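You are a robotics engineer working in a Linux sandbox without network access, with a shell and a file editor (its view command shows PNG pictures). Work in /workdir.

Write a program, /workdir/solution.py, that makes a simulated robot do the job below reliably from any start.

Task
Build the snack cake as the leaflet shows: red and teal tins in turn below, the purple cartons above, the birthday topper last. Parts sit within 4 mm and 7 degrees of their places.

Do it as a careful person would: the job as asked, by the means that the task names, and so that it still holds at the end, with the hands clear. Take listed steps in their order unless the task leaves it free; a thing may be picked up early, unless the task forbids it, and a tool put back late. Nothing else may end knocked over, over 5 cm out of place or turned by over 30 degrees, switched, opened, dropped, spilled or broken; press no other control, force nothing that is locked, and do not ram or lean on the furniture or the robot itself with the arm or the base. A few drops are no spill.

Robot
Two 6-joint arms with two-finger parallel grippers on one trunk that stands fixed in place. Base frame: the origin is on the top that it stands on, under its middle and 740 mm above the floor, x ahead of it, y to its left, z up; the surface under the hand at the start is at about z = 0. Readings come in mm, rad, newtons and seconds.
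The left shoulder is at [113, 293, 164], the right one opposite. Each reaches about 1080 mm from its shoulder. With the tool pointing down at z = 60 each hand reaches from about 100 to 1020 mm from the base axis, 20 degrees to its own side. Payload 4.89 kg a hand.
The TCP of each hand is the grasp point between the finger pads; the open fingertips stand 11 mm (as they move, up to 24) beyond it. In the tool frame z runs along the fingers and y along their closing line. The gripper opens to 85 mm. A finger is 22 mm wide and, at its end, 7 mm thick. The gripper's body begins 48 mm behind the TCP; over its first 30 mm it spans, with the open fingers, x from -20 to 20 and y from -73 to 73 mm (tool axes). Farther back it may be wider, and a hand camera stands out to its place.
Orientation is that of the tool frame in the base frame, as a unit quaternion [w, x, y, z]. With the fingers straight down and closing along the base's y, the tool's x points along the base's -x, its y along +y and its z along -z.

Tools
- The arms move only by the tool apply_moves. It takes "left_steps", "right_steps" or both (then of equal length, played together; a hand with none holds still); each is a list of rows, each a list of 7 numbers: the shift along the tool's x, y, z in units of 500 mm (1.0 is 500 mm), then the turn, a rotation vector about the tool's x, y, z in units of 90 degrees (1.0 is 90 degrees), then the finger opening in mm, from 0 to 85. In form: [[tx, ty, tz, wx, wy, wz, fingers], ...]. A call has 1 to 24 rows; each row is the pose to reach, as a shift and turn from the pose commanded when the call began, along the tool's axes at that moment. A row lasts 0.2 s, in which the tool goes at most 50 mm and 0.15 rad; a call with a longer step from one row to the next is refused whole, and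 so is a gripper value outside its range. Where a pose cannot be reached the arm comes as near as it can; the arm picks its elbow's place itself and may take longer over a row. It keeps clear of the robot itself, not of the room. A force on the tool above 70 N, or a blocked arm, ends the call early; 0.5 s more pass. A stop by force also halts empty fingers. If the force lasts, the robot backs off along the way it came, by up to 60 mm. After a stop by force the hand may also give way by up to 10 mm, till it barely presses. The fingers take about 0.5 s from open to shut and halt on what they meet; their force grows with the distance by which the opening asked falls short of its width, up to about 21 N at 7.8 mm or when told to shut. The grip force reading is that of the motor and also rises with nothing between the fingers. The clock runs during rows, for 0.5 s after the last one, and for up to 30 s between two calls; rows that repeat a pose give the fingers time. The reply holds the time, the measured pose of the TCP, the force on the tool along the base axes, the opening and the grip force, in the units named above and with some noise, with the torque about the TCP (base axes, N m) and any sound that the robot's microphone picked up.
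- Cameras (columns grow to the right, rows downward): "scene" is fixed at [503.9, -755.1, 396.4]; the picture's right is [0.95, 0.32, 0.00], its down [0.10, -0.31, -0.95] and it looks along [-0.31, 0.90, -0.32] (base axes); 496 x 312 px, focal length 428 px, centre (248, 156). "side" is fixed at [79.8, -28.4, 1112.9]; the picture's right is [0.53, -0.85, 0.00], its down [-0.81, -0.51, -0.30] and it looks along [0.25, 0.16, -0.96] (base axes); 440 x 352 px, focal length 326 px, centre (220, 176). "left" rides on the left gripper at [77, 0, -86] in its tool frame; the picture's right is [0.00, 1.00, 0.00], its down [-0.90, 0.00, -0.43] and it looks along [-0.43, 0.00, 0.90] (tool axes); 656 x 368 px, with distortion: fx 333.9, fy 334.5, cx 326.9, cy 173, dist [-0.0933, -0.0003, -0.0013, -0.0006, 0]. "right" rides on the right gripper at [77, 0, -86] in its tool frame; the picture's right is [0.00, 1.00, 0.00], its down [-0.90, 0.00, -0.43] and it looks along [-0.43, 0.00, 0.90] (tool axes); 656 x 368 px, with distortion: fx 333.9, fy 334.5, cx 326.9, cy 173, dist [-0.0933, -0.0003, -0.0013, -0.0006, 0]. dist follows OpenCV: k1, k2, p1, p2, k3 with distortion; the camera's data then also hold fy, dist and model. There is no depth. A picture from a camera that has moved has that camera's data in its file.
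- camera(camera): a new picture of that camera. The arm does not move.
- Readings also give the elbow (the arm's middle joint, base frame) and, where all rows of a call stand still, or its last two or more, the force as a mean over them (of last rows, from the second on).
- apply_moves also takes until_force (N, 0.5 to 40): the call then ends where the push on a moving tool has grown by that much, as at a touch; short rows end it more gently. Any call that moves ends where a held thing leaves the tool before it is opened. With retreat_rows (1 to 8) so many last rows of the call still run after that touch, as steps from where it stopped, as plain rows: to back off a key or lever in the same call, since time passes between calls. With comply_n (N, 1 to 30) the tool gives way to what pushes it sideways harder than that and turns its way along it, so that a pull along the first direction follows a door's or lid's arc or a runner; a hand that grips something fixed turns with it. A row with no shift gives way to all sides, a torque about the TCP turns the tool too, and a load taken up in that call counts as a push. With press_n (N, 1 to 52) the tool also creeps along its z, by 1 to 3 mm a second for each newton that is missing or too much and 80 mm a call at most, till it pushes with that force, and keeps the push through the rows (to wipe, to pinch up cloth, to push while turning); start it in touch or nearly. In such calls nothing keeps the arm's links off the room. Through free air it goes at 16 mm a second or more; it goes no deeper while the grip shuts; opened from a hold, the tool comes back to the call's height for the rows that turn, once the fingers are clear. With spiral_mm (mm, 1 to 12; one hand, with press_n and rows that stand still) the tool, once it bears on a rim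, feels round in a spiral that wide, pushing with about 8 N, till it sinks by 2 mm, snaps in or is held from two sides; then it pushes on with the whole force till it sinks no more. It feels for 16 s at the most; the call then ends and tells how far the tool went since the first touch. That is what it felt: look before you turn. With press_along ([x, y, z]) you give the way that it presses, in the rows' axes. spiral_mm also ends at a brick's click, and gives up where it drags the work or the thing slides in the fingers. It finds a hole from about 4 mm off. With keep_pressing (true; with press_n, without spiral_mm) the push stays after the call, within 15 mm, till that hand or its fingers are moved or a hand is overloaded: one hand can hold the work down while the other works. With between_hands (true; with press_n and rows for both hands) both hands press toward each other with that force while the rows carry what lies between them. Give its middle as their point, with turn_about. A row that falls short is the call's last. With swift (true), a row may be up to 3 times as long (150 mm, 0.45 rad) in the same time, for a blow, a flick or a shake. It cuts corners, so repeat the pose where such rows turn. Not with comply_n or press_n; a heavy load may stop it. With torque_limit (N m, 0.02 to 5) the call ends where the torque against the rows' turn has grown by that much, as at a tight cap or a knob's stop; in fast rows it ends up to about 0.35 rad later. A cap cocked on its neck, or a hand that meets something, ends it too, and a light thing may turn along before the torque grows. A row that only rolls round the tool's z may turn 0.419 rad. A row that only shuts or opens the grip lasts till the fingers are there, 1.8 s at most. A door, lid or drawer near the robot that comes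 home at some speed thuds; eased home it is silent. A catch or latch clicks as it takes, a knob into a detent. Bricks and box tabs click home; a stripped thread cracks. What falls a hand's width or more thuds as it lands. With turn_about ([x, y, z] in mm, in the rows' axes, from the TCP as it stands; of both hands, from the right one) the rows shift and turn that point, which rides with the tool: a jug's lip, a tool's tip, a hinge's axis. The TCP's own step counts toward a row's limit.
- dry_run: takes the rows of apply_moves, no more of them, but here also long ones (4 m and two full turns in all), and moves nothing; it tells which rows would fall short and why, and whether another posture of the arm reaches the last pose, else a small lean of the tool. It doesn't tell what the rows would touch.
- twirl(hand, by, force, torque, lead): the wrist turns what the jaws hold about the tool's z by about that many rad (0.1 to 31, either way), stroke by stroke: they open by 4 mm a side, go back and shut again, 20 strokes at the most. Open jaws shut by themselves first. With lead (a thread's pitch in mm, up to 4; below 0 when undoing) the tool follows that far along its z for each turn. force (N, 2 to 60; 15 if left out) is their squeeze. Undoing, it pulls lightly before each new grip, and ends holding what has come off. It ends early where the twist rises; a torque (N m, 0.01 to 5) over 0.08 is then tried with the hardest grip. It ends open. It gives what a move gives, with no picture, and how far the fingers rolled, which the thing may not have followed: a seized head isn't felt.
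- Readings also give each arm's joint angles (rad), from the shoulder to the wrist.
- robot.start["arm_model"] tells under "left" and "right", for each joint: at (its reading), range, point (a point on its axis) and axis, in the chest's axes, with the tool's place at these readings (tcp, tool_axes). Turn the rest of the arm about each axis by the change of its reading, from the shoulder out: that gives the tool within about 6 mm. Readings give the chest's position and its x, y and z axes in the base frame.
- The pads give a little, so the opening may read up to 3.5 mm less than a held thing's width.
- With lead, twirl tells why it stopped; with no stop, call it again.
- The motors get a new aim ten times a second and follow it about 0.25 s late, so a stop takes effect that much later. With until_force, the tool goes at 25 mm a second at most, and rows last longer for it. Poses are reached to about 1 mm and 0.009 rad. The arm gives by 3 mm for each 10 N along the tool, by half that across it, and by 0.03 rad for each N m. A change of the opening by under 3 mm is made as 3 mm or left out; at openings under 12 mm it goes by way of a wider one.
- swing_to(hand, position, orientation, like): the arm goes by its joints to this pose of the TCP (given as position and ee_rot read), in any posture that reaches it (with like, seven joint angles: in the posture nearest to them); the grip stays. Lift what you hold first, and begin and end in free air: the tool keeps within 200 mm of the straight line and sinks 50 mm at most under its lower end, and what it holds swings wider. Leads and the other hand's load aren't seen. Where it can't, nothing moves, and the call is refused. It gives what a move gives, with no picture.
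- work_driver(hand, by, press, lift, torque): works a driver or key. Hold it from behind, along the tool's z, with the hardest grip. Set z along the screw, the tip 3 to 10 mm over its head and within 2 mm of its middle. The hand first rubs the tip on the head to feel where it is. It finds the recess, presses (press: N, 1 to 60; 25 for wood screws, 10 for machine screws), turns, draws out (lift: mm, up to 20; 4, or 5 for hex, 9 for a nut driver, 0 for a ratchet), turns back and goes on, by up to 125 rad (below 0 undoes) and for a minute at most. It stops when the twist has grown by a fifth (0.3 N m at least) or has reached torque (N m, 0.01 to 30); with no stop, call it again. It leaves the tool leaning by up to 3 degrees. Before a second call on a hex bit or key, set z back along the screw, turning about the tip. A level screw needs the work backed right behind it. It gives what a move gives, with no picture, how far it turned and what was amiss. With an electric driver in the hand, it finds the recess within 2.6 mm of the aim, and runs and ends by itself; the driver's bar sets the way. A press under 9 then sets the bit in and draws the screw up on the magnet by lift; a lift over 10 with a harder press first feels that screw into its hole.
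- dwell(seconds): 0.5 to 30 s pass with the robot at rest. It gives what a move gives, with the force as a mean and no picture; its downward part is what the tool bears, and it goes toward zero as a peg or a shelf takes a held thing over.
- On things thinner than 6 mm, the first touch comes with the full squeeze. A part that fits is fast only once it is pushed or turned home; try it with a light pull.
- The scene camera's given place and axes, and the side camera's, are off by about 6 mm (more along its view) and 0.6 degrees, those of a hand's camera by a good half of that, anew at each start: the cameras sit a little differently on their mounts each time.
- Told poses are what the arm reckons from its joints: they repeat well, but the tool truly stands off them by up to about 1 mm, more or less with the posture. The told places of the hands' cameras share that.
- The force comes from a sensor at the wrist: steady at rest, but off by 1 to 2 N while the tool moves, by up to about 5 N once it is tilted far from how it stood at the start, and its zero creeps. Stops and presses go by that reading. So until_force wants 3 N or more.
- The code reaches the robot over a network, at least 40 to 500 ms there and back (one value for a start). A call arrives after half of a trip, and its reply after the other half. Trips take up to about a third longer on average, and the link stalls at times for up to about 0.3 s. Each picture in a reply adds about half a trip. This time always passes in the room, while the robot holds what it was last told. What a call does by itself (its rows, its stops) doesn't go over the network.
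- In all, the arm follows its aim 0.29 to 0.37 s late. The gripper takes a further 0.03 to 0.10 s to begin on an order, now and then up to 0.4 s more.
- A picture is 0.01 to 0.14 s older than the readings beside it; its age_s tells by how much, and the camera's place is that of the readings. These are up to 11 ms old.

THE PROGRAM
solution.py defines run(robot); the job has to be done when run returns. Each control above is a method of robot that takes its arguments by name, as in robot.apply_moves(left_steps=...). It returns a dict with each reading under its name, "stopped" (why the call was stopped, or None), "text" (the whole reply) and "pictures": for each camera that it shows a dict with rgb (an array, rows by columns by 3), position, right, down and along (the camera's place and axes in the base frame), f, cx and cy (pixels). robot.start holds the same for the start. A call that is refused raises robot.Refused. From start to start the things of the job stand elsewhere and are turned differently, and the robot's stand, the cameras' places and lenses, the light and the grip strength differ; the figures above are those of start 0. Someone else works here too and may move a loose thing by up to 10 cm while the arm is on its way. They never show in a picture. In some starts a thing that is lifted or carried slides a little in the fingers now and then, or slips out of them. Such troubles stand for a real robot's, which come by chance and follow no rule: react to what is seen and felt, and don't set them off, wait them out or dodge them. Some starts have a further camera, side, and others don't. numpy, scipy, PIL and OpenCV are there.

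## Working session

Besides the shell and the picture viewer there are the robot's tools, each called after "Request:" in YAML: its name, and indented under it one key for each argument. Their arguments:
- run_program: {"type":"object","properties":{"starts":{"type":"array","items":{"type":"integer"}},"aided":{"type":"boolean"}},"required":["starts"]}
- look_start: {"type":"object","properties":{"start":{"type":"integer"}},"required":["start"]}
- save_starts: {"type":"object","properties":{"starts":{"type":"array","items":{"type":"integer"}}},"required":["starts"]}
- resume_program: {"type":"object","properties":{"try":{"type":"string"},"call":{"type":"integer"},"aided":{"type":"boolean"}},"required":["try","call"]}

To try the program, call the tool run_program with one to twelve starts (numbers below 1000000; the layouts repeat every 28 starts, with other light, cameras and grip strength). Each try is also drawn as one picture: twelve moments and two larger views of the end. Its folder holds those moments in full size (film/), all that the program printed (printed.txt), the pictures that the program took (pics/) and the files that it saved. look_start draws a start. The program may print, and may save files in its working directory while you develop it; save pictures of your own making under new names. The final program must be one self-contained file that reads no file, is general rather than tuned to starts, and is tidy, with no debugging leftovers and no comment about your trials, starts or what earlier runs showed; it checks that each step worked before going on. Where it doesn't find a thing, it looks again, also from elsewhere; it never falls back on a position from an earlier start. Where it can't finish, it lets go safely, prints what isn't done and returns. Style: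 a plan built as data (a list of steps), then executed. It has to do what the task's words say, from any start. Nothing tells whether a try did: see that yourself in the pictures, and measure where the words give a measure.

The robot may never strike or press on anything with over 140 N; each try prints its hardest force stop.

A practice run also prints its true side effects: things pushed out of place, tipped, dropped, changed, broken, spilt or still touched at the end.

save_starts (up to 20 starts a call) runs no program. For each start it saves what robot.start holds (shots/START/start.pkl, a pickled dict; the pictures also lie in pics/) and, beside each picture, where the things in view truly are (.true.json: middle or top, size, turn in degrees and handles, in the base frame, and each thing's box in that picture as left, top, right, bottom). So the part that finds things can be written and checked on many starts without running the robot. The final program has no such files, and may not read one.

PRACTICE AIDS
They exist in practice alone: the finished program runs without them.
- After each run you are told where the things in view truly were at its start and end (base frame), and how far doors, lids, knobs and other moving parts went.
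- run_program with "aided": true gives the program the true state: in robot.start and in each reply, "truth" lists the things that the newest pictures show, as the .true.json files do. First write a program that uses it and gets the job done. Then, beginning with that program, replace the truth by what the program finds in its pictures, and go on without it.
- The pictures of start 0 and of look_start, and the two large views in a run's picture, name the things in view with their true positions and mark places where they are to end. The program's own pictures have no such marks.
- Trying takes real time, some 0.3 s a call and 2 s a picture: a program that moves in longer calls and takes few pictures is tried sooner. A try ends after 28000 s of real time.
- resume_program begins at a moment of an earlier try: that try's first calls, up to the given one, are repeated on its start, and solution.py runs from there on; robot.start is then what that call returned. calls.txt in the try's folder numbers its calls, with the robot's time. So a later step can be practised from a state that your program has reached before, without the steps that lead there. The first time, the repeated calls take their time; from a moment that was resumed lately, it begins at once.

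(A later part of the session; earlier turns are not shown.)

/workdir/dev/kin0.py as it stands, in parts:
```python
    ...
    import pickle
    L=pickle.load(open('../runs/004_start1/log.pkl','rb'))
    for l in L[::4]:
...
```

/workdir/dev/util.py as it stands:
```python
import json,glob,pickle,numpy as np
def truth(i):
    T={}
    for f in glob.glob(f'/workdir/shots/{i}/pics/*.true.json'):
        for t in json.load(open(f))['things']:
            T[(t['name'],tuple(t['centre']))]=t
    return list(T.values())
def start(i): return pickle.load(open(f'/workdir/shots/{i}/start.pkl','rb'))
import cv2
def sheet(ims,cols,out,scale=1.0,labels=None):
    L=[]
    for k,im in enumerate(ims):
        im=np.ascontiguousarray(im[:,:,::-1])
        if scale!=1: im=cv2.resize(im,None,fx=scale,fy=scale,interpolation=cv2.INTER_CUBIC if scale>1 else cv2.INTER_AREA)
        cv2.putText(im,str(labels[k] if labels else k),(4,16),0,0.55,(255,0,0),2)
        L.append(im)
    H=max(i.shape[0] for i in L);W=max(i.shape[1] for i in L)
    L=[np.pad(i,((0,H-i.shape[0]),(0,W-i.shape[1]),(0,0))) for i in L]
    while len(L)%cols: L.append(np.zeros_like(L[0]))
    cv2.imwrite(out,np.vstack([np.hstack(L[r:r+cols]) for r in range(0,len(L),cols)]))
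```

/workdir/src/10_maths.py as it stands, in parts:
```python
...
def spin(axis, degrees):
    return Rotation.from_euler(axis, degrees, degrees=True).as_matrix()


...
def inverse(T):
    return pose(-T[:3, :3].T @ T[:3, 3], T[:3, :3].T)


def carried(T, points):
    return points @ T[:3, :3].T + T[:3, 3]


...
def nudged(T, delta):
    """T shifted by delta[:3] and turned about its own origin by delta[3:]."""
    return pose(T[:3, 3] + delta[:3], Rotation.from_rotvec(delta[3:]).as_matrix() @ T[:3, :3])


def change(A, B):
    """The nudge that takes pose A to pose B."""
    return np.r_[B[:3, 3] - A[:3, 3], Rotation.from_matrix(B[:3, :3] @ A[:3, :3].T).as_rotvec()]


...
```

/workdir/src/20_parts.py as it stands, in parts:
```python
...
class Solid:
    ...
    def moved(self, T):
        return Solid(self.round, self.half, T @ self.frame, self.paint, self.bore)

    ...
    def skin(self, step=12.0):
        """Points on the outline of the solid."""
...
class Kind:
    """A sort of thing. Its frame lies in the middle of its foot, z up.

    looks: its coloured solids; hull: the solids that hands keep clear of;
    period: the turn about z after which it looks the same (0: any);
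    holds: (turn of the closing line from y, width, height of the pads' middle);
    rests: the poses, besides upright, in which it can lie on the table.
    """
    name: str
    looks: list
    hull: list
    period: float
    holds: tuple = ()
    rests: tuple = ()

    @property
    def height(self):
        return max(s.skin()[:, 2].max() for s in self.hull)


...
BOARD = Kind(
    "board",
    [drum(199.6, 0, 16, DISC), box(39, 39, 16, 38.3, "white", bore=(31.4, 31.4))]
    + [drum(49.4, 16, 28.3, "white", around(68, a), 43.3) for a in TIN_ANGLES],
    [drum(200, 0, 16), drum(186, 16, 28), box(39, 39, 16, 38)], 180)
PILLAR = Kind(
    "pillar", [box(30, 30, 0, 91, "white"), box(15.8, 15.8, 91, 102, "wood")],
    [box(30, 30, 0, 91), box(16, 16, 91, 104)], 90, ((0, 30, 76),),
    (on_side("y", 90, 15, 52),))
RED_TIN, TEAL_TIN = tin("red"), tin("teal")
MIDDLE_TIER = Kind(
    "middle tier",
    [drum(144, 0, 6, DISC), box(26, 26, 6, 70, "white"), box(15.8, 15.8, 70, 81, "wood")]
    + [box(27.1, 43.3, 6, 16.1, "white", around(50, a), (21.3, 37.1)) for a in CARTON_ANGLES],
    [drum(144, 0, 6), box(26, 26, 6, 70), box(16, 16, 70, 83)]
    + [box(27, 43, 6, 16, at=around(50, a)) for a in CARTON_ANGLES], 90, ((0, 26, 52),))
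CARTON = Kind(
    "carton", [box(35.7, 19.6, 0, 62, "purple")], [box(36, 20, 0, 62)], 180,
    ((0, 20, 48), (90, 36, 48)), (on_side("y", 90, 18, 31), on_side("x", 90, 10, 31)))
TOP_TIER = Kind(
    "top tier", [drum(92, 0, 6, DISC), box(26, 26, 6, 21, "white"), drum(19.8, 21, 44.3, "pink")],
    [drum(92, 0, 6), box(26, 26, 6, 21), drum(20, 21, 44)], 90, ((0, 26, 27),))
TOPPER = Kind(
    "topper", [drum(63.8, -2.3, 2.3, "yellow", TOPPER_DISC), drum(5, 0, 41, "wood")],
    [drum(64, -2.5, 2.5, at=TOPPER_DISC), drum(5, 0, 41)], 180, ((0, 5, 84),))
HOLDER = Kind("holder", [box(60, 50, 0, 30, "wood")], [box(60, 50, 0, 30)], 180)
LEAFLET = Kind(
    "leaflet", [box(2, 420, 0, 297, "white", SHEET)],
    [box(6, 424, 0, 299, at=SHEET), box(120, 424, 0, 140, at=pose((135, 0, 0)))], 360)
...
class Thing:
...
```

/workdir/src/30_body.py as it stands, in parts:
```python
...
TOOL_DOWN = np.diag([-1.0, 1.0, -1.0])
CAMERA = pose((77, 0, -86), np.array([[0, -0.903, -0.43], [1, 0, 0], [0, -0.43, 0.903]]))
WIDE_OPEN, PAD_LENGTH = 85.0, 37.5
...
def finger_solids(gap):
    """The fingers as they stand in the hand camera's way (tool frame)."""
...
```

View /workdir/dev/a.png

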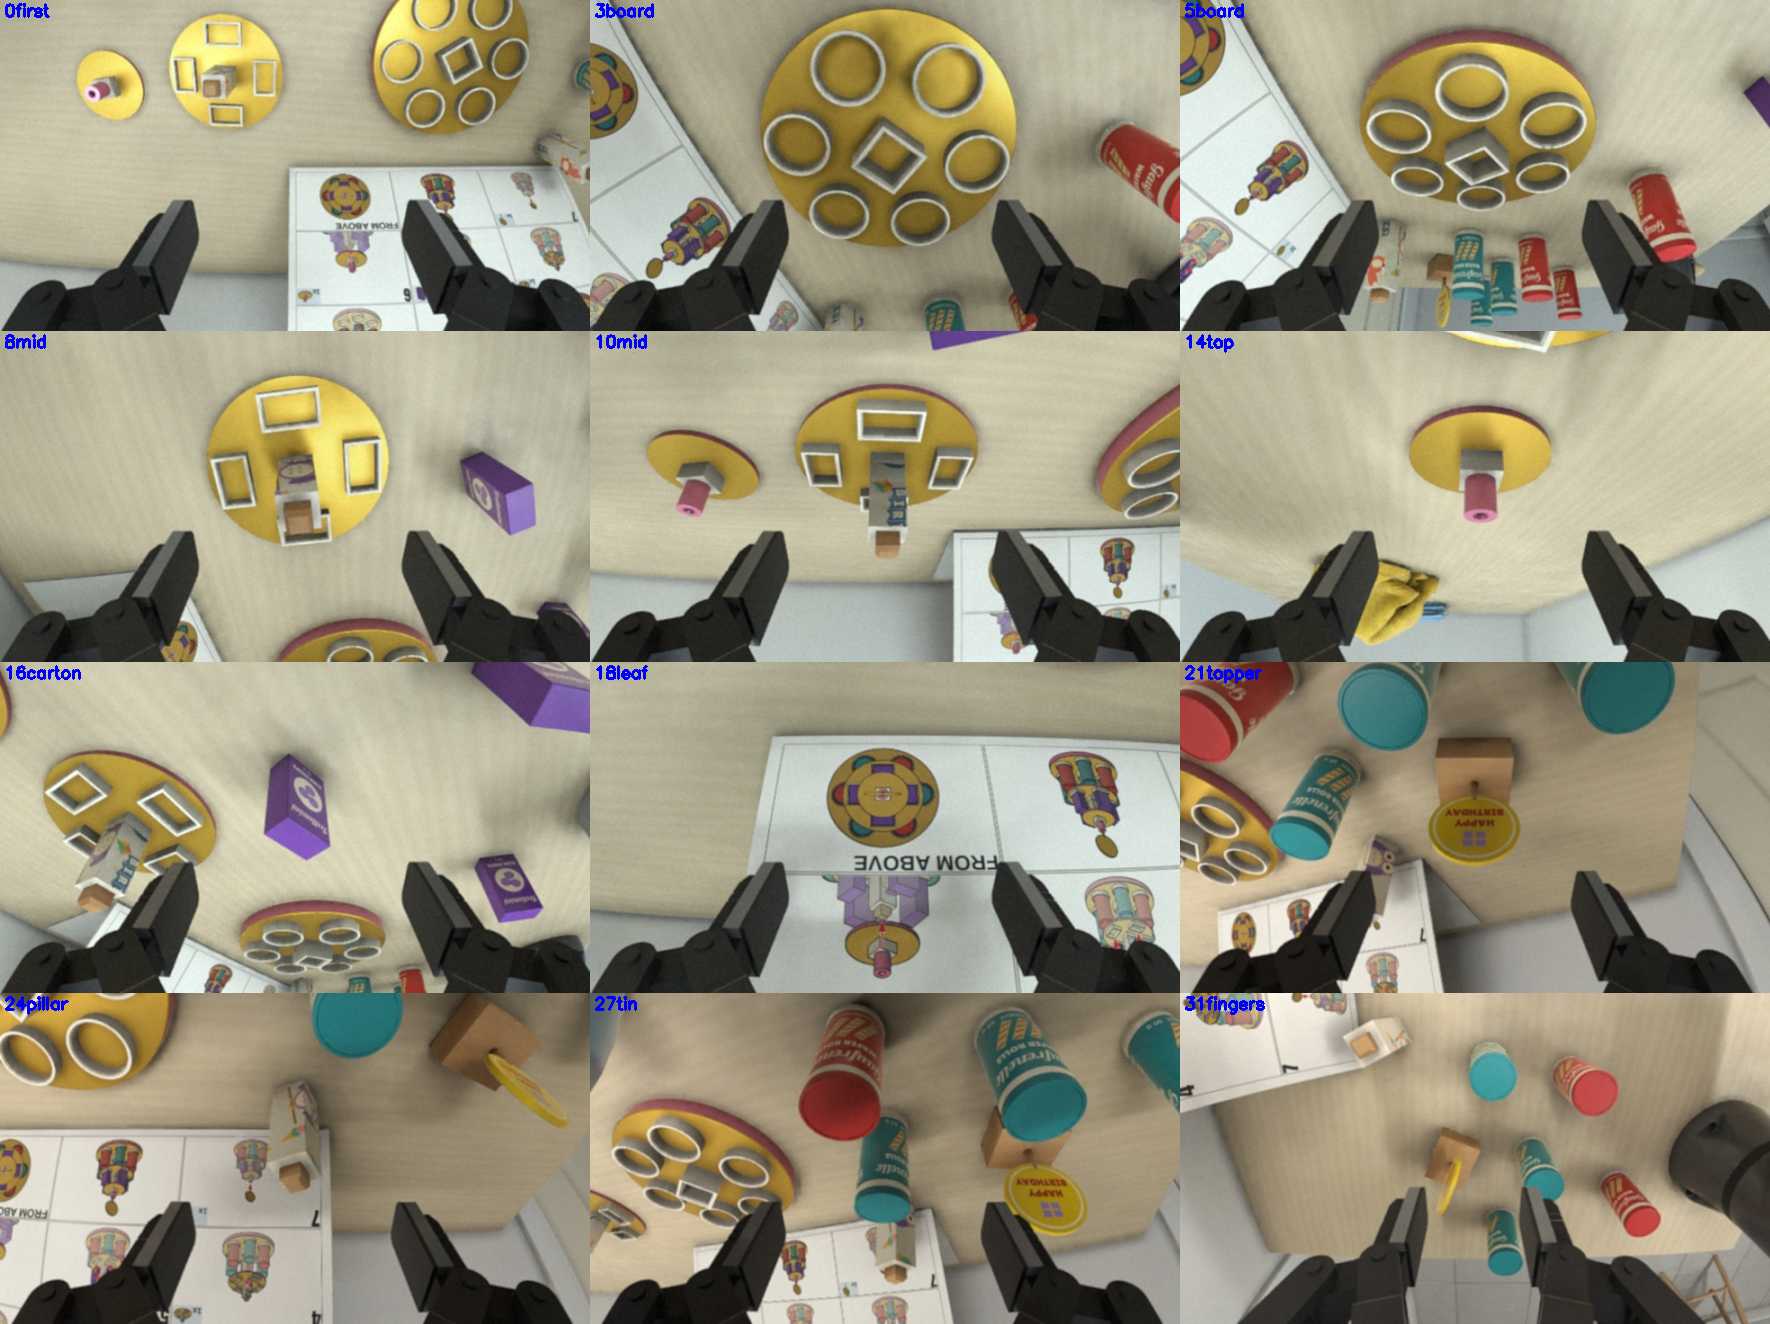

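View /workdir/dev/lay0.png

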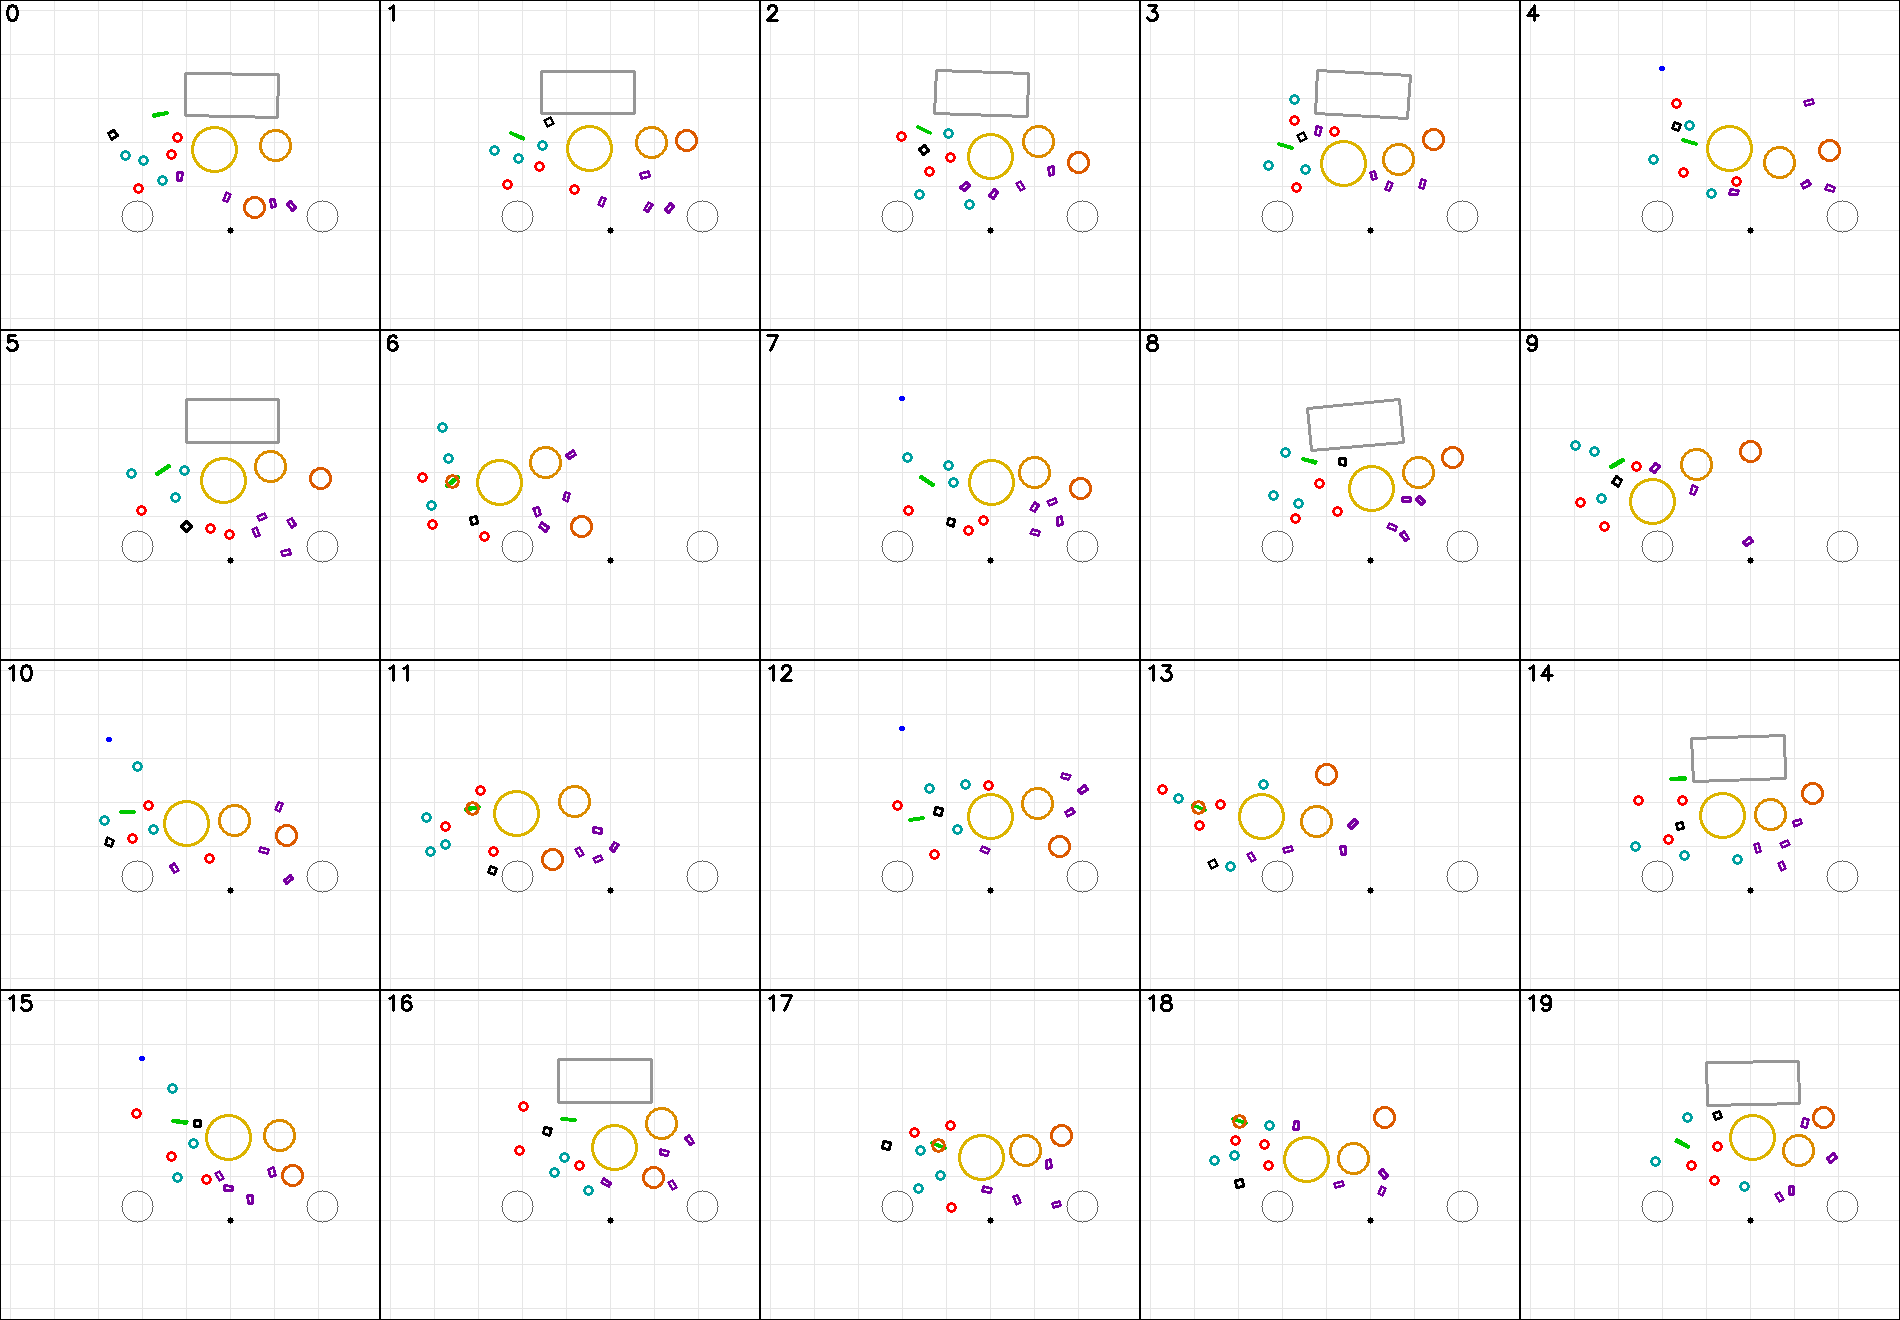

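```bash
cd /workdir; cat runs/006_start1/printed.txt | cut -c1-150 | head -70; ls runs/006_start1; python - <<'E'
import sys; sys.path.insert(0,'dev')
from util import *
print(truth(1)[:3])
s=start(1); print(s['text'][-900:] if 'text' in s else s.keys())
E
```

```text
go right [380   0 200] err [-0.2 -0.5  0.1] [ 0.    -0.002  0.   ] None [] 1.5
[0.3 0.  0. ] [0 0 0] | [-0.3  0.   0.1] [0 0 0] [0 0 0 0 0 0] 4.5
[0.6 0.  0. ] [0 0 0] | [-0.6  0.   0.1] [0 0 0] [0 0 0 0 0 0] 5.8
[0.9 0.  0. ] [0 0 0] | [ 0.2 -0.1  0.2] [0 0 0] [ 0 -2  1  0  0  2] 7.2
[1.2 0.  0. ] [0 0 0] | [-0.1 -0.1  0.2] [0 0 0] [ 0 -2  1  0  0  2] 8.5
[1.5 0.  0. ] [0 0 0] | [-0.4 -0.1  0.2] [0 0 0] [ 0 -2  1  0  0  2] 9.9
[1.8 0.  0. ] [0 0 0] | [ 0.4 -0.1  0.2] [0 0 0] [ 2 -3  3  2  0  4] 11.2
[2.1 0.  0. ] [0 0 0] | [ 0.1 -0.1  0.2] [0 0 0] [ 2 -3  3  2  0  4] 12.6
[2.4 0.  0. ] [0 0 0] | [-0.2 -0.1  0.2] [0 0 0] [ 2 -3  3  2  0  4] 13.9
[2.7 0.  0. ] [0 0 0] | [-0.5 -0.1  0.2] [0 0 0] [ 2 -3  3  2  0  4] 15.3
[3. 0. 0.] [0 0 0] | [ 0.2 -0.2  0.2] [0 0 0] [ 4 -5  5  2  0  6] 16.6
[3.3 0.  0. ] [0 0 0] | [-0.1 -0.2  0.3] [0 0 0] [ 4 -5  5  2  0  6] 18.0
[3.6 0.  0. ] [0 0 0] | [-0.4 -0.2  0.3] [0 0 0] [ 4 -5  5  2  0  6] 19.3
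[3.9 0.  0. ] [0 0 0] | [0.4 0.  0.2] [0 0 0] [ 4 -7  7  2  0  6] 20.7
[4.2 0.  0. ] [0 0 0] | [0.  0.  0.2] [0 0 0] [ 4 -5  7  2  0  6] 22.0
[3.9 0.  0. ] [0 0 0] | [0.3 0.  0.2] [0 0 0] [ 4 -5  7  2  0  6] 23.4
[3.6 0.  0. ] [0 0 0] | [0.6 0.  0.2] [0 0 0] [ 4 -5  7  2  0  6] 24.7
[3.3 0.  0. ] [0 0 0] | [-0.2 -0.1  0.4] [0 0 0] [ 4 -5  5  2  0  6] 26.1
[3. 0. 0.] [0 0 0] | [ 0.2 -0.1  0.4] [0 0 0] [ 4 -5  5  2  0  6] 27.4
[2.7 0.  0. ] [0 0 0] | [ 0.5 -0.1  0.4] [0 0 0] [ 4 -5  5  2  0  6] 28.8
[2.4 0.  0. ] [0 0 0] | [ 0.  -0.1  0.4] [0 0 0] [ 2 -3  5  2  0  4] 30.1
[2.1 0.  0. ] [0 0 0] | [ 0.3 -0.1  0.4] [0 0 0] [ 2 -3  5  2  0  4] 31.5
[1.8 0.  0. ] [0 0 0] | [ 0.6 -0.1  0.4] [0 0 0] [ 2 -3  5  2  0  4] 32.9
[1.5 0.  0. ] [0 0 0] | [-0.1 -0.2  0.4] [0 0 0] [ 0 -2  3  2  0  2] 34.2
[1.2 0.  0. ] [0 0 0] | [ 0.2 -0.2  0.4] [0 0 0] [ 0 -2  3  2  0  2] 35.5
[1.2 0.  1.5] [0 0 0] | [ 0.1 -0.1 -0.3] [0 0 0] [ 0 -2  5  3  0  2] 36.9
[1.2 0.  3. ] [0 0 0] | [0.3 0.1 0.4] [0 0 0] [0 2 8 9 0 2] 38.2
[1.2 0.  4.5] [0 0 0] | [ 0.1 -0.1  0. ] [0 0 0] [ 0  2 10 12  0  2] 39.6
[1.2 0.  6. ] [0 0 0] | [0.  0.1 0.4] [0 0 0] [ 0  4 14 17  0  2] 41.0
[1.2 0.  7.5] [0 0 0] | [ 0.4  0.1 -0.1] [0 0 0] [ 0  5 15 21  0  2] 42.3
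[1.2 0.  9. ] [0 0 0] | [0.3 0.  0.4] [0 0 0] [ 0  7 19 26  0  2] 43.7
[ 1.2  0.  10.5] [0 0 0] | [ 0.3  0.  -0.1] [0 0 0] [ 0  7 21 28  0  2] 45.0
[ 1.2  0.  12. ] [0 0 0] | [ 0.2 -0.1  0.3] [0 0 0] [ 0  9 24 33  0  2] 46.4
[ 1.2  0.  13.5] [0 0 0] | [ 0.2  0.  -0.1] [0 0 0] [ 0 11 26 36  0  2] 47.7
[ 1.2  0.  15. ] [0 0 0] | [0.2 0.1 0.5] [0 0 0] [ 0 12 29 42  0  2] 49.1
[ 1.2  0.  16.5] [0 0 0] | [ 0.4 -0.1  0.3] [0 0 0] [ 0 14 29 45  0  2] 50.4
[ 1.2  0.  18. ] [0 0 0] | [0.4 0.  0.6] [0 0 0] [ 0 16 33 50  0  2] 51.8
[ 1.2  0.  18. ] [0 3 0] | [0.3 0.  0.6] [ 0 -3  0] [ 0 16 33 49  0  2] 53.1
[ 1.2  0.  18. ] [0 6 0] | [0.3 0.  0.6] [0 2 0] [-2 18 29 40 -5  0] 54.5
[ 1.2  0.  18. ] [0 9 0] | [0.3 0.  0.6] [ 0 -1  0] [-2 18 29 40 -5  0] 55.8
[ 1.2  0.  18. ] [ 0 12  0] | [0.3 0.  0.6] [ 0 -4  0] [-2 18 29 40 -5  0] 57.2
[ 1.2  0.  18. ] [ 0 15  0] | [0.2 0.  0.7] [0 3 0] [ -5  21  24  31 -11  -3] 58.5
[ 1.2  0.  18. ] [ 0 18  0] | [0.2 0.  0.7] [0 0 0] [ -5  21  24  31 -11  -3] 59.9
[ 1.2  0.  18. ] [ 0 21  0] | [0.2 0.  0.7] [ 0 -3  0] [ -5  21  24  31 -11  -3] 61.2
[ 1.2  0.  18. ] [ 0 24  0] | [0.  0.  0.7] [0 2 0] [ -7  23  19  22 -16  -5] 62.6
away and back
[ 1.2  0.  14. ] [ 0 24  0] | [ 0.  -0.1  0.6] [0 2 0] [ -7  19  14  12 -16  -5] 63.9
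[ 1.2  0.  18. ] [ 0 24  0] | [ 0.  -0.1  0.4] [0 2 0] [ -7  23  19  22 -16  -5] 65.3
[ 1.2  0.  14. ] [ 0 24  0] | [0.  0.1 0.4] [0 2 0] [ -7  19  12  10 -16  -5] 66.6
[ 1.2  0.  18. ] [ 0 24  0] | [ 0.  -0.1  0.3] [0 2 0] [ -7  23  19  22 -16  -5] 68.0
[ 1.2  0.  14. ] [ 0 24  0] | [ 0.1 -0.1  0.3] [0 2 0] [ -7  19  12  12 -16  -5] 69.3
[ 1.2  0.  18. ] [ 0 24  0] | [-0.4  0.   0.6] [0 2 0] [ -7  23  19  22 -16  -5] 70.7
[ 1.2  0.  14. ] [ 0 24  0] | [0.  0.  0.6] [0 2 0] [ -7  19  12  12 -16  -5] 72.0
[ 1.2  0.  18. ] [ 0 24  0] | [-0.3 -0.2  0.4] [0 2 0] [ -7  23  19  21 -16  -5] 73.4
[ 1.2  0.  14. ] [ 0 24  0] | [-0.2  0.   0.3] [0 2 0] [ -7  19  12  10 -16  -5] 74.8
[ 1.2  0.  18. ] [ 0 24  0] | [-0.2  0.2  0.4] [0 2 0] [ -7  23  19  22 -16  -5] 76.1
slow
[ 1.2  0.  21. ] [ 0 24  0] | [-0.4  0.   0.4] [0 2 0] [ -7  26  24  29 -16  -5] 77.2
[ 1.2  0.  24. ] [ 0 24  0] | [-0.2  0.   0.5] [0 2 0] [ -7  30  29  38 -16  -5] 78.4
[ 1.2  0.  27. ] [ 0 24  0] | [-0.2 -0.1  0.6] [0 2 0] [ -7  33  33  45 -16  -5] 79.6
[ 1.2  0.  30. ] [ 0 24  0] | [-0.1  0.1  0.4] [0 2 0] [ -7  35  38  54 -16  -5] 80.7
[ 1.2  0.  33. ] [ 0 24  0] | [0.9 0.  0.5] [0 2 0] [ -5  37  45  61 -16  -5] 81.9
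calls.txt
film
film.png
pics
printed.txt
solution.py
[{'name': 'round cake board', 'centre': [372.0, 93.0, 19.0], 'size': [200.0, 200.0, 38.0], 'yaw': -147.0, 'tilt': 0, 'foot_top_z': [0.0, 38.0], 'box': [-36, -47, 93, 134]}, {'name': 'square pillar', 'centre': [491.0, 276.0, 52.0], 'size': [30.0, 30.0, 104.0], 'yaw': 25.0, 'tilt': 0, 'foot_top_z': [0.0, 104.0], 'box': [109, 124, 183, 187]}, {'name': 'red wafer roll tin', 'centre': [290.0, 319.0, 45.0], 'size': [42.0, 42.0, 89.0], 'yaw': -23.0, 'tilt': 0, 'foot_top_z': [0.0, 89.0], 'box': [108, -56, 196, -21]}]
clock: 0.0
left_position: [437.2, 471.8, 288.6]
left_ee_rot: [0.0, 0.0, 1.0, 0.0]
left_force: [0.0, 0.0, 0.0]
left_moment: [0.0, 0.0, 0.0]
left_finger_gap: 85.2
left_grasp_force: 0.1
left_joint angles: [-0.497, -0.321, 0.0, 1.984, 1.663, 1.571, -0.496]
left_elbow: [-55.0, 350.0, 567.0]
right_position: [474.8, -4.5, 292.3]
right_ee_rot: [0.0, 0.0, 1.0, 0.0]
right_force: [0.0, 0.0, 0.0]
right_moment: [0.0, 0.0, 0.0]
right_finger_gap: 85.2
right_grasp_force: 0.0
right_joint angles: [0.555, 0.195, 0.0, 1.496, 1.691, 1.571, 0.555]
right_elbow: [126.1, -371.1, 580.8]
chest position: [-0.1, 0.0, 163.9]
chest axes: [[1.0, 0.0, 0.0], [0.0, 1.0, 0.0], [0.0, 0.0, 1.0]]
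```

```bash
cd /workdir; python - <<'E'
s=open('src/30_body.py').read()
old=[l for l in s.split('\n') if l.startswith('CAMERA =')][0]
s=s.replace(old,'CAMERA = pose((76.8, 0, -87.1), spin("y", -25.486) @ spin("z", 90))')
open('src/30_body.py','w').write(s)
E
cat > src/40_vision.py <<'E'
# ---------------------------------------------------------------- pictures

PAINTS = {"table": (1.04, 1, 0.9), "dark": (1, 1, 1), "white": (1, 1, 1), "gold": (1.25, 1, 0.45),
          "pink": (1.5, 1, 1.15), "red": (1.9, 0.5, 0.5), "teal": (0.4, 1.1, 1.15),
          "purple": (1.1, 0.7, 1.7), "wood": (1.2, 1, 0.78), "yellow": (1.25, 1, 0.2)}
PAINT_NAMES = list(PAINTS)
CHANNELS = np.array([[1, -1, 0], [0.5, 0.5, -1], [0.3, 0.4, 0.3]], np.float32)
CHROMA = np.array(list(PAINTS.values())) @ CHANNELS[:2].T


def span(start, rays, is_round, half):
    """Where rays enter and leave the endless prism of a solid's cross-section."""
    if is_round:
        a, b = (rays[:, :2] ** 2).sum(1), rays[:, :2] @ start[:2]
        root = np.sqrt(b * b - a * (start[:2] @ start[:2] - half[0] ** 2))
        return (-b - root) / a, (root - b) / a
    near, far = (-half[:2] - start[:2]) / rays[:, :2], (half[:2] - start[:2]) / rays[:, :2]
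    return np.minimum(near, far).max(1), np.maximum(near, far).min(1)


def cast(eye, rays, solids):
    """For each unit ray: the distance to what it meets, its paint and whether that is a top."""
    depth = np.full(len(rays), np.inf)
    paint, top = np.zeros(len(rays), int), np.zeros(len(rays), bool)
    for solid in solids:
        to, size = solid.frame[:3, 3] - eye, norm(solid.half)
        near = np.flatnonzero(rays @ to > math.sqrt(max(to @ to - size ** 2, 0)) - 1e-6)
        if not len(near):
            continue
        start, d = -to @ solid.frame[:3, :3], rays[near] @ solid.frame[:3, :3]
        with np.errstate(all="ignore"):
            enter, leave = span(start, d, solid.round, solid.half)
            ends = (solid.half[2] * np.array([[-1], [1]]) - start[2]) / d[:, 2]
            on_end, hit = ends.min(0) > enter, np.maximum(enter, ends.min(0))
            if solid.bore is not None:
                a, b = span(start, d, solid.round, solid.bore)
                hollow = (hit > a) & (hit < b)
                hit, on_end = np.where(hollow, b, hit), on_end & ~hollow
            met = (hit < np.minimum(leave, ends.max(0))) & (hit < depth[near]) & (hit > 0)
        near, on_end = near[met], on_end[met]
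        depth[near], top[near] = hit[met], on_end & (solid.frame[2, 2] > 0.9)
        paint[near] = np.where(on_end, *(PAINT_NAMES.index(p) for p in solid.paint))
    return depth, paint, top


def edge_points(solid, eye, step):
    """Points on a solid's edges and outline as seen from eye, and the edges' directions."""
    def spread(half):
        count = int(2 * half / step) + 1
        return (np.arange(count) + 0.5) / count * 2 - 1

    rows = []
    for half in (solid.half, solid.bore)[:1 if solid.bore is None else 2]:
        if solid.round:
            angle = np.pi * spread(np.pi * half[0])
            c, s, o = np.cos(angle), np.sin(angle), 0 * angle
            rows += [np.c_[c * half[0], s * half[0], o + z, -s, c, o] for z in (-half[2], half[2])]
            continue
        for axis, u, v in itertools.product(range(3), (-1, 1), (-1, 1)):
            w = spread(half[axis] - 0.5)[:, None] * (1 - 0.5 / half[axis])
            along = np.eye(3)[axis]
            rows.append(np.c_[(w * along + np.roll((0, u, v), axis)) * half, along + 0 * w])
    x, y, _ = carried(inverse(solid.frame), eye)
    radius, off_axis = solid.half[0], math.hypot(x, y)
    for side in (-1, 1) if solid.round and off_axis > 1.05 * radius else ():
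        angle = math.atan2(y, x) + side * math.acos(radius / off_axis)
        rows.append([(radius * math.cos(angle), radius * math.sin(angle), z, 0, 0, 1)
                     for z in spread(solid.half[2]) * solid.half[2]])
    rows = np.vstack(rows)
    return carried(solid.frame, rows[:, :3]), rows[:, 3:] @ solid.frame[:3, :3].T


@dataclass(eq=False)
class Camera:
    """What is learnt about a hand camera: how it sits on its mount and its colour cast."""
    mount: np.ndarray = field(default_factory=pose)
    gain: np.ndarray = field(default_factory=lambda: np.ones(3))

    def balance(self, views):
        """Sets the gain by the table, which fills most of the pictures."""
        rgb = np.vstack([v.rgb[::4, ::4][v.free[::4, ::4] > 0] for v in views]) + 1.0
        table = np.median(rgb / rgb[:, 1:2], 0)
        self.gain = np.array(PAINTS["table"]) / table


class View:
    """A hand camera's picture; free marks where the robot does not stand in the way."""

    def __init__(self, picture, camera, gap, beads):
        axes = np.array([picture["right"], picture["down"], picture["along"]]).T
        self.told = pose(picture["position"], Rotation.from_matrix(axes).as_matrix())
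        self.tool = self.told @ inverse(CAMERA)
        self.camera, self.rgb, self.dist = camera, picture["rgb"], picture["dist"]
        self.focal = np.array([picture["f"], picture["fy"]])
        self.centre = np.array([picture["cx"], picture["cy"]]) - 0.5
        self.free = np.zeros(self.rgb.shape[:2], np.uint8)
        self.free[3:-3, 3:-3] = 1
        for solid in finger_solids(gap):
            corners = self.pixels(solid.moved(self.tool).skin(), wide=True)
            cv2.fillConvexPoly(self.free, cv2.convexHull(corners.astype(np.int32)), 0)
        for middle, bead in zip(self.pixels(beads[:, :3], wide=True), beads):
            depth = (bead[:3] - self.eye) @ self.pose[:3, 2]
            if depth > bead[3] and abs(middle).max() < 900:
                cv2.circle(self.free, middle.astype(int), int(self.focal[0] * bead[3] / depth), 0, -1)

    @property
    def pose(self):
        return self.told @ self.camera.mount

    @property
    def eye(self):
        return self.pose[:3, 3]

    def channels(self):
        """Two colour differences and the brightness of each pixel."""
        return cv2.transform(self.rgb.astype(np.float32), CHANNELS * self.camera.gain)

    def pixels(self, points, wide=False):
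        """Where points show; those far outside are set off the picture unless wide."""
        p = carried(inverse(self.pose), points)
        x, y = (p[..., :2] / np.maximum(p[..., 2:], 1)).T
        k1, k2, p1, p2, _ = self.dist
        r = np.minimum(x * x + y * y, 2.5)
        grow = 1 + k1 * r + k2 * r * r
        flat = np.stack([x * grow + 2 * p1 * x * y + p2 * (r + 2 * x * x),
                         y * grow + 2 * p2 * x * y + p1 * (r + 2 * y * y)]).T
        if not wide:
            flat[(r.T >= 2.5) | (p[..., 2] < 20)] = -9
        return np.clip(flat, -9, 9) * self.focal + self.centre

    def lookup(self, image, pixels):
        """Values of an image at the nearest pixels; outside, those of its border."""
        column = np.clip(pixels[..., 0] + 0.5, 0, image.shape[1] - 1).astype(int)
        return image[np.clip(pixels[..., 1] + 0.5, 0, image.shape[0] - 1).astype(int), column]

    def edges(self, thing, scene):
        """A thing's visible edges: points, shifts across them of a pixel, colour steps there."""
        eye, own = self.eye, thing.solids("looks")
        step = 4 * norm(own[-1].frame[:3, 3] - eye) / self.focal[0] * thing.kind.grain
        points, along = map(np.vstack, zip(*(edge_points(s, eye, step) for s in own)))
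        rays = points - eye
        far = norm(rays, axis=1, keepdims=True)
        across = np.cross(rays / far, along)
        keep = (self.lookup(self.free, self.pixels(points)) > 0) & (norm(across, axis=1) > 0.2)
        points, rays, far, across = points[keep], rays[keep], far[keep], across[keep]
        across *= far / self.focal[0] / norm(across, axis=1, keepdims=True)
        fan = (rays + across * np.array([0, -2.5, -0.7, 0.7, 2.5])[:, None, None]) / far
        solids = own + [s for other in scene if other is not thing for s in other.solids("looks")]
        depth, paint, top = (a.reshape(5, -1) for a in cast(eye, fan.reshape(-1, 3), solids))
        chroma = CHROMA[paint]
        tint = np.c_[chroma[3] - chroma[2], 0 * far]
        faint = norm(tint, axis=1) < 0.2
        tint[faint] = np.outer(top[3] * 0.5 - top[2] * 0.5, (0, 0, 1))[faint]
        plain = (norm(chroma[[1, 4]] - chroma[[2, 3]], axis=2) < 0.15).all(0)
        keep = (depth[0] > far[:, 0] - 1) & plain & tint.any(1)
        return points[keep], across[keep], tint[keep]

    def profiles(self, points, across, tint, reach):
        """How strongly the picture shows each edge at half-pixel offsets within reach."""
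        offsets = np.arange(-reach - 3, reach + 3.1, 0.5)
        at = self.pixels(points)
        normal = self.pixels(points + across) - at
        along = normal[:, ::-1] * (-1, 1)
        spots = (at[:, None] + normal[:, None] * offsets[:, None]).astype(np.float32)
        image = self.channels()
        values = sum(cv2.remap(image, spots + (k * along[:, None]).astype(np.float32), None,
                               cv2.INTER_LINEAR, borderMode=cv2.BORDER_REPLICATE) for k in (-1, 0, 1))
        colour = np.einsum("nkc,nc->nk", values, tint / (tint ** 2).sum(1, keepdims=True))
        slope = ndimage.gaussian_filter1d(colour, 1.6, axis=1, order=1)
        return (8 * slope / (values[..., 2].mean(1, keepdims=True) + 15))[:, 6:-6]


# ---------------------------------------------------------------- fitting shapes to pictures

ON_TABLE = np.array([6, 6, 0.4, 0, 0, 0.2])
MOUNT_SLACK = np.array([3, 3, 3, 0.006, 0.006, 0.006])


def leverage(points, across, frame):
    """Pixels that edges move across themselves for a shift and turn along a frame's axes."""
    push = across / (across ** 2).sum(1, keepdims=True)
    return np.c_[push @ frame[:3, :3], np.cross(points - frame[:3, 3], push) @ frame[:3, :3]]


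def peaks(profiles, reach):
    """Offset of the best edge in each profile, and whether it is a clear one."""
    offsets = np.linspace(-reach, reach, profiles.shape[1])
    best = np.clip((profiles * np.exp(-0.5 * (offsets / reach) ** 2)).argmax(1), 1, len(offsets) - 2)
    a, b, c = (profiles[np.arange(len(best)), best + k] for k in (-1, 0, 1))
    found = (b >= a) & (b >= c) & (b > 0.15)
    return offsets[best] + 0.25 * (a - c) / np.minimum(a - 2 * b + c, -1e-6), found


def voted(profiles, rows, reach):
    """Among many trial moves, the one that lays the most edges on edges of the picture."""
    trials = np.random.default_rng(0).normal(size=(3000, rows.shape[1]))
    trials *= np.linspace(0, 1.3, len(trials))[:, None]
    few = slice(None, None, len(rows) // 400 + 1)
    merit = np.pad(ndimage.gaussian_filter1d(np.clip(profiles[few], 0, 0.6), 2.5), ((0, 0), (1, 1)))
    column = np.clip(2 * (trials @ rows[few].T + reach) + 1.5, 0, merit.shape[1] - 1).astype(int)
    return trials[merit[np.arange(len(merit)), column].mean(1).argmax()]


def fit(things, views, scene, slack=ON_TABLE, frame=None, reach=10, mount_slack=np.zeros(6)):
    """Moves each thing till its edges lie on those in the pictures.

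    slack: how far it may be off along and about the axes of frame (default: upright, at the
    thing). With mount_slack, the camera is set right too. Returns the share of the edge points
    that were found in place, and their number.
    """
    frames = [pose(t.pose[:3, 3]) if frame is None else frame for t in things]
    first, mount = [t.pose for t in things], views[0].camera.mount
    scale = np.r_[np.tile(slack, len(things)), mount_slack]
    move = np.zeros(len(scale))
    for search in (reach, 5, 3, 2):
        rows, profiles = [], []
        for (k, thing), view in itertools.product(enumerate(things), views):
            points, across, tint = view.edges(thing, scene)
            if len(points):
                block = np.zeros((len(points), len(scale)))
                block[:, 6 * k:6 * k + 6] = leverage(points, across, frames[k])
                block[:, -6:] = -leverage(points, across, view.pose)
                rows.append(block * scale)
                profiles.append(view.profiles(points, across, tint, search))
        if not rows:
            return 0.0, 0
        rows, profiles = np.vstack(rows), np.vstack(profiles)
        offsets, found = peaks(profiles, search)
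        step = 0 * move
        if search > 5:
            step = voted(profiles, rows, search)
        for _ in range(0 if search > 5 else 6):
            weight = found / (1 + ((offsets - rows @ step) / (0.25 * search)) ** 2)
            step = np.linalg.solve(rows.T * weight @ rows + np.eye(len(move)),
                                   rows.T @ (weight * offsets) - move)
        move += step
        moves = [nudged(pose(), delta) for delta in (move * scale).reshape(-1, 6)]
        for thing, start, at, by in zip(things, first, frames, moves):
            thing.pose = at @ by @ inverse(at) @ start
        views[0].camera.mount = mount @ moves[-1]
    return float(np.mean(found & (abs(offsets - rows @ step) < 1))), len(rows)
E
python - <<'E'
s=open('/workdir/src/20_parts.py').read()
s=s.replace('''    rests: the poses, besides upright, in which it can lie on the table.
''','''    rests: the poses, besides upright, in which it can lie on the table;
    grain: how sparsely its edges are sampled.
''').replace('''    rests: tuple = ()
''','''    rests: tuple = ()
    grain: float = 1.0
''')
open('/workdir/src/20_parts.py','w').write(s)
E
cat > dev/load.py <<'E'
import glob,pickle,time,sys,os
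for _f in sorted(glob.glob('/workdir/src/[0-9]*.py')): exec(compile(open(_f).read(),_f,'exec'))
sys.path.insert(0,'/workdir/dev')
from util import truth,start,sheet
np.set_printoptions(precision=2,suppress=True,linewidth=170)
NAMES={'round cake board':BOARD,'square pillar':PILLAR,'red wafer roll tin':RED_TIN,'teal wafer roll tin':TEAL_TIN,'middle tier':MIDDLE_TIER,'plum drop carton':CARTON,'top tier':TOP_TIER,'birthday topper':TOPPER,'topper holder':HOLDER,'leaflet':LEAFLET}
def things_of(tr):
    out=[]
    for t in tr:
        k=NAMES.get(t['name'])
        if k is None: continue
        T=pose((*t['centre'][:2],5 if k is TOPPER else 0),spin('z',t.get('yaw',0)))
        if k is LEAFLET: T=T@pose(turn=spin('z',90))@pose((-96.5,0,0))
        out.append(Thing(k,T))
    return out
def overlay(v,things,scene,z=3,crop=True):
    im=cv2.resize(v.rgb,None,fx=z,fy=z,interpolation=cv2.INTER_CUBIC);im[cv2.resize(v.free,None,fx=z,fy=z)==0]//=2;Q=[]
    for t in things:
        p,a,ti=v.edges(t,scene)
        if not len(p): continue
        o,f=peaks(v.profiles(p,a,ti,2),2);q=((v.pixels(p)+.5)*z).astype(int);Q.append(q)
        for x,g in zip(q,f&(abs(o)<1)): cv2.circle(im,x,1,(0,255,0) if g else (255,0,255),-1)
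    if crop and Q:
        q=np.vstack(Q);a=np.maximum(q.min(0)-20,0);b=q.max(0)+20;im=im[a[1]:b[1],a[0]:b[0]]
    return im
E
cat > dev/t_fit.py <<'E'
from load import *
L=pickle.load(open('../runs/004_start1/log.pkl','rb'))
cams={'left':Camera(),'right':Camera()}
V=[View(l['pic'],cams[l['cam']],l['read'][l['cam']+'_finger_gap'],np.zeros((0,4))) for l in L]
scene=things_of(truth(1))
for h,c in cams.items():
    vs=[v for v in V if v.camera is c];c.balance(vs)
    ts=[t for t in scene if t.kind in (BOARD,MIDDLE_TIER,RED_TIN,TEAL_TIN)]
    t0=time.time();print(h,fit(ts,vs[:14],scene,np.array([2,2,.4,0,0,.03]),reach=5,mount_slack=MOUNT_SLACK),fit(ts,vs[:14],scene,np.array([2,2,.4,0,0,.03]),reach=5,mount_slack=MOUNT_SLACK),change(pose(),c.mount)*[1,1,1,1e3,1e3,1e3],time.time()-t0)
ims=[]
for t in scene:
    T0=t.pose;r=[]
    for i,v in enumerate(V):
        t.pose=nudged(T0,np.array([4,-3,0,0,0,.1*(t.kind is not LEAFLET)]));t0=time.time()
        if len(v.edges(t,scene)[0])<40: continue
        s=fit([t],[v],scene);d=change(T0,t.pose);r.append(f'{i}:{s[0]:.2f}/{s[1]} {d[0]:.1f},{d[1]:.1f},{np.degrees(d[5]):.0f}')
        if (t.kind,i) in((PILLAR,24),(PILLAR,23),(TOPPER,21),(MIDDLE_TIER,8),(TOP_TIER,14),(HOLDER,21)): ims.append(overlay(v,[t],scene))
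    t.pose=T0;print(t.kind.name,'%.2f'%(time.time()-t0),' | '.join(r[:11]))
sheet(ims,3,'a.png')
E
cd dev; python t_fit.py
```

```text
left (0.6414041613390677, 8603) (0.6427159632600861, 8601) [ 0.68 -2.23 -5.5   1.29 -1.99 -1.67] 2.027287006378174
right (0.7211678832116788, 14385) (0.7225815425272968, 14379) [-2.    1.69 -0.02 -2.98 -4.51 -0.22] 2.533909797668457
board 0.00 0:0.78/523 -0.3,-0.3,0 | 1:0.76/1030 -0.0,-0.1,-0 | 2:0.70/1284 0.1,0.1,-0 | 3:0.71/1219 -0.0,-0.0,0 | 4:0.74/1374 -0.1,0.1,-0 | 5:0.66/1028 -0.1,-0.3,0 | 6:0.69/329 -0.2,0.1,0 | 7:0.72/208 0.3,0.4,-0 | 8:0.61/106 -0.2,0.7,-0 | 10:0.65/214 1.1,1.0,0 | 15:0.68/163 0.2,1.0,0
pillar 0.02 17:0.82/51 0.7,0.6,1 | 22:0.53/53 -1.6,2.4,1 | 23:0.85/84 -1.0,0.6,0 | 24:0.52/84 -2.0,0.4,0 | 25:0.65/113 -1.1,0.8,-0 | 27:0.47/51 -3.0,1.0,1 | 31:0.85/78 -1.2,0.1,0 | 33:0.85/78 -1.2,0.1,0
red tin 0.02 1:0.84/129 -0.1,-0.1,6 | 2:0.98/55 0.1,0.5,6 | 5:0.72/121 0.2,0.5,6 | 20:0.79/58 -1.7,-0.1,6 | 21:0.70/167 -2.1,-0.2,6 | 26:0.69/264 -1.9,-0.4,6 | 27:0.69/309 -1.9,-0.4,6 | 28:0.73/86 0.5,0.3,6 | 29:0.67/86 0.8,0.6,6 | 30:0.58/86 0.7,0.3,6 | 31:0.65/118 -1.4,-0.9,6
teal tin 0.02 5:0.62/88 0.3,-0.0,6 | 20:0.29/165 -2.8,-2.2,6 | 21:0.60/177 -2.9,-2.4,6 | 22:0.60/216 -2.4,-2.4,6 | 26:0.68/145 -2.4,-2.0,6 | 27:0.72/286 -2.6,-2.3,6 | 28:0.64/67 1.7,-0.5,6 | 29:0.62/66 1.7,-1.1,6 | 30:0.63/67 1.6,-1.2,6 | 31:0.48/112 -1.7,-2.4,6 | 32:0.64/66 2.0,-0.5,6
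red tin 0.02 5:0.66/79 0.4,-0.1,6 | 22:0.82/78 -1.4,-1.6,6 | 26:0.83/153 -1.6,-1.2,6 | 28:0.66/62 0.2,0.9,6 | 29:0.66/62 1.3,0.5,6 | 30:0.82/62 0.6,1.4,6 | 31:0.68/87 -1.1,-1.8,6 | 32:0.71/62 0.1,-0.2,6 | 33:0.64/132 -1.0,-1.9,6
teal tin 0.00 5:0.75/52 2.2,-0.5,6 | 20:0.55/194 -0.3,-1.9,6 | 21:0.76/115 -0.8,-2.1,6 | 22:0.31/87 -0.1,-1.8,6 | 23:0.72/47 0.1,-1.8,6 | 26:0.70/96 -0.3,-1.9,6 | 27:0.67/67 -0.3,-1.7,6 | 28:0.46/50 5.3,-0.4,5 | 29:0.42/43 0.8,-0.1,6 | 30:0.47/49 4.9,-0.9,6 | 31:0.52/111 0.8,-2.5,6
red tin 0.00 3:0.78/129 -0.0,0.1,6 | 4:0.93/40 0.2,0.0,6 | 5:0.85/106 0.1,-0.0,6 | 26:0.84/80 -1.6,0.2,6 | 28:0.62/76 0.9,0.4,6 | 29:0.66/76 0.9,0.3,6 | 30:0.61/76 1.0,0.3,6 | 32:0.78/76 0.8,0.2,6
teal tin 0.02 1:0.75/151 -0.2,-0.2,6 | 2:0.84/143 0.3,0.4,6 | 3:0.62/45 0.2,0.0,6 | 5:0.71/120 -0.1,-0.1,6 | 20:0.53/196 -2.1,0.1,6 | 21:0.67/209 -2.3,-0.2,6 | 22:0.60/170 -2.0,0.6,6 | 23:0.38/169 -1.8,-0.4,6 | 24:0.24/63 -2.4,-0.2,6 | 25:0.40/176 -1.6,-0.3,6 | 26:0.54/194 -2.3,-0.4,6
middle tier 0.00 0:0.77/434 -0.2,-0.4,-0 | 1:0.78/236 0.1,0.4,0 | 2:0.78/236 0.1,-0.1,-0 | 4:0.73/93 0.0,0.3,0 | 6:0.78/610 -0.1,0.1,-0 | 7:0.76/748 -0.0,-0.2,-0 | 8:0.76/796 -0.1,-0.0,0 | 9:0.72/688 -0.0,0.3,-0 | 10:0.66/692 0.0,-0.1,-0 | 11:0.74/669 0.2,-0.1,0 | 12:0.70/602 -0.1,0.1,0
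carton 0.00 
carton 0.00 
carton 0.00 16:0.86/65 0.2,1.2,-0
carton 0.00 8:0.77/90 0.4,1.5,-0 | 9:0.86/105 0.7,0.5,0 | 15:0.86/113 1.7,0.8,-0 | 16:0.80/121 1.8,1.5,-1
top tier 0.00 0:0.86/94 1.2,-0.4,1 | 6:0.85/156 1.1,0.4,1 | 7:0.82/192 1.4,-0.2,1 | 9:0.70/171 1.2,0.1,0 | 10:0.77/199 1.9,-0.2,1 | 11:0.88/229 1.3,0.4,0 | 12:0.81/277 1.0,0.3,0 | 13:0.82/279 1.0,0.5,1 | 14:0.53/310 1.0,0.1,0
topper 0.00 5:0.52/46 0.5,4.2,0 | 20:0.49/89 -2.8,-3.6,0 | 21:0.54/106 -1.2,-0.1,0 | 22:0.44/93 -1.5,-0.2,0 | 23:0.66/87 -1.2,0.7,0 | 24:0.57/80 -0.9,1.2,-0 | 26:0.34/44 7.8,2.1,-4 | 27:0.72/61 -0.6,0.6,-0 | 31:0.63/51 -0.8,0.1,1
leaflet 0.00 
```

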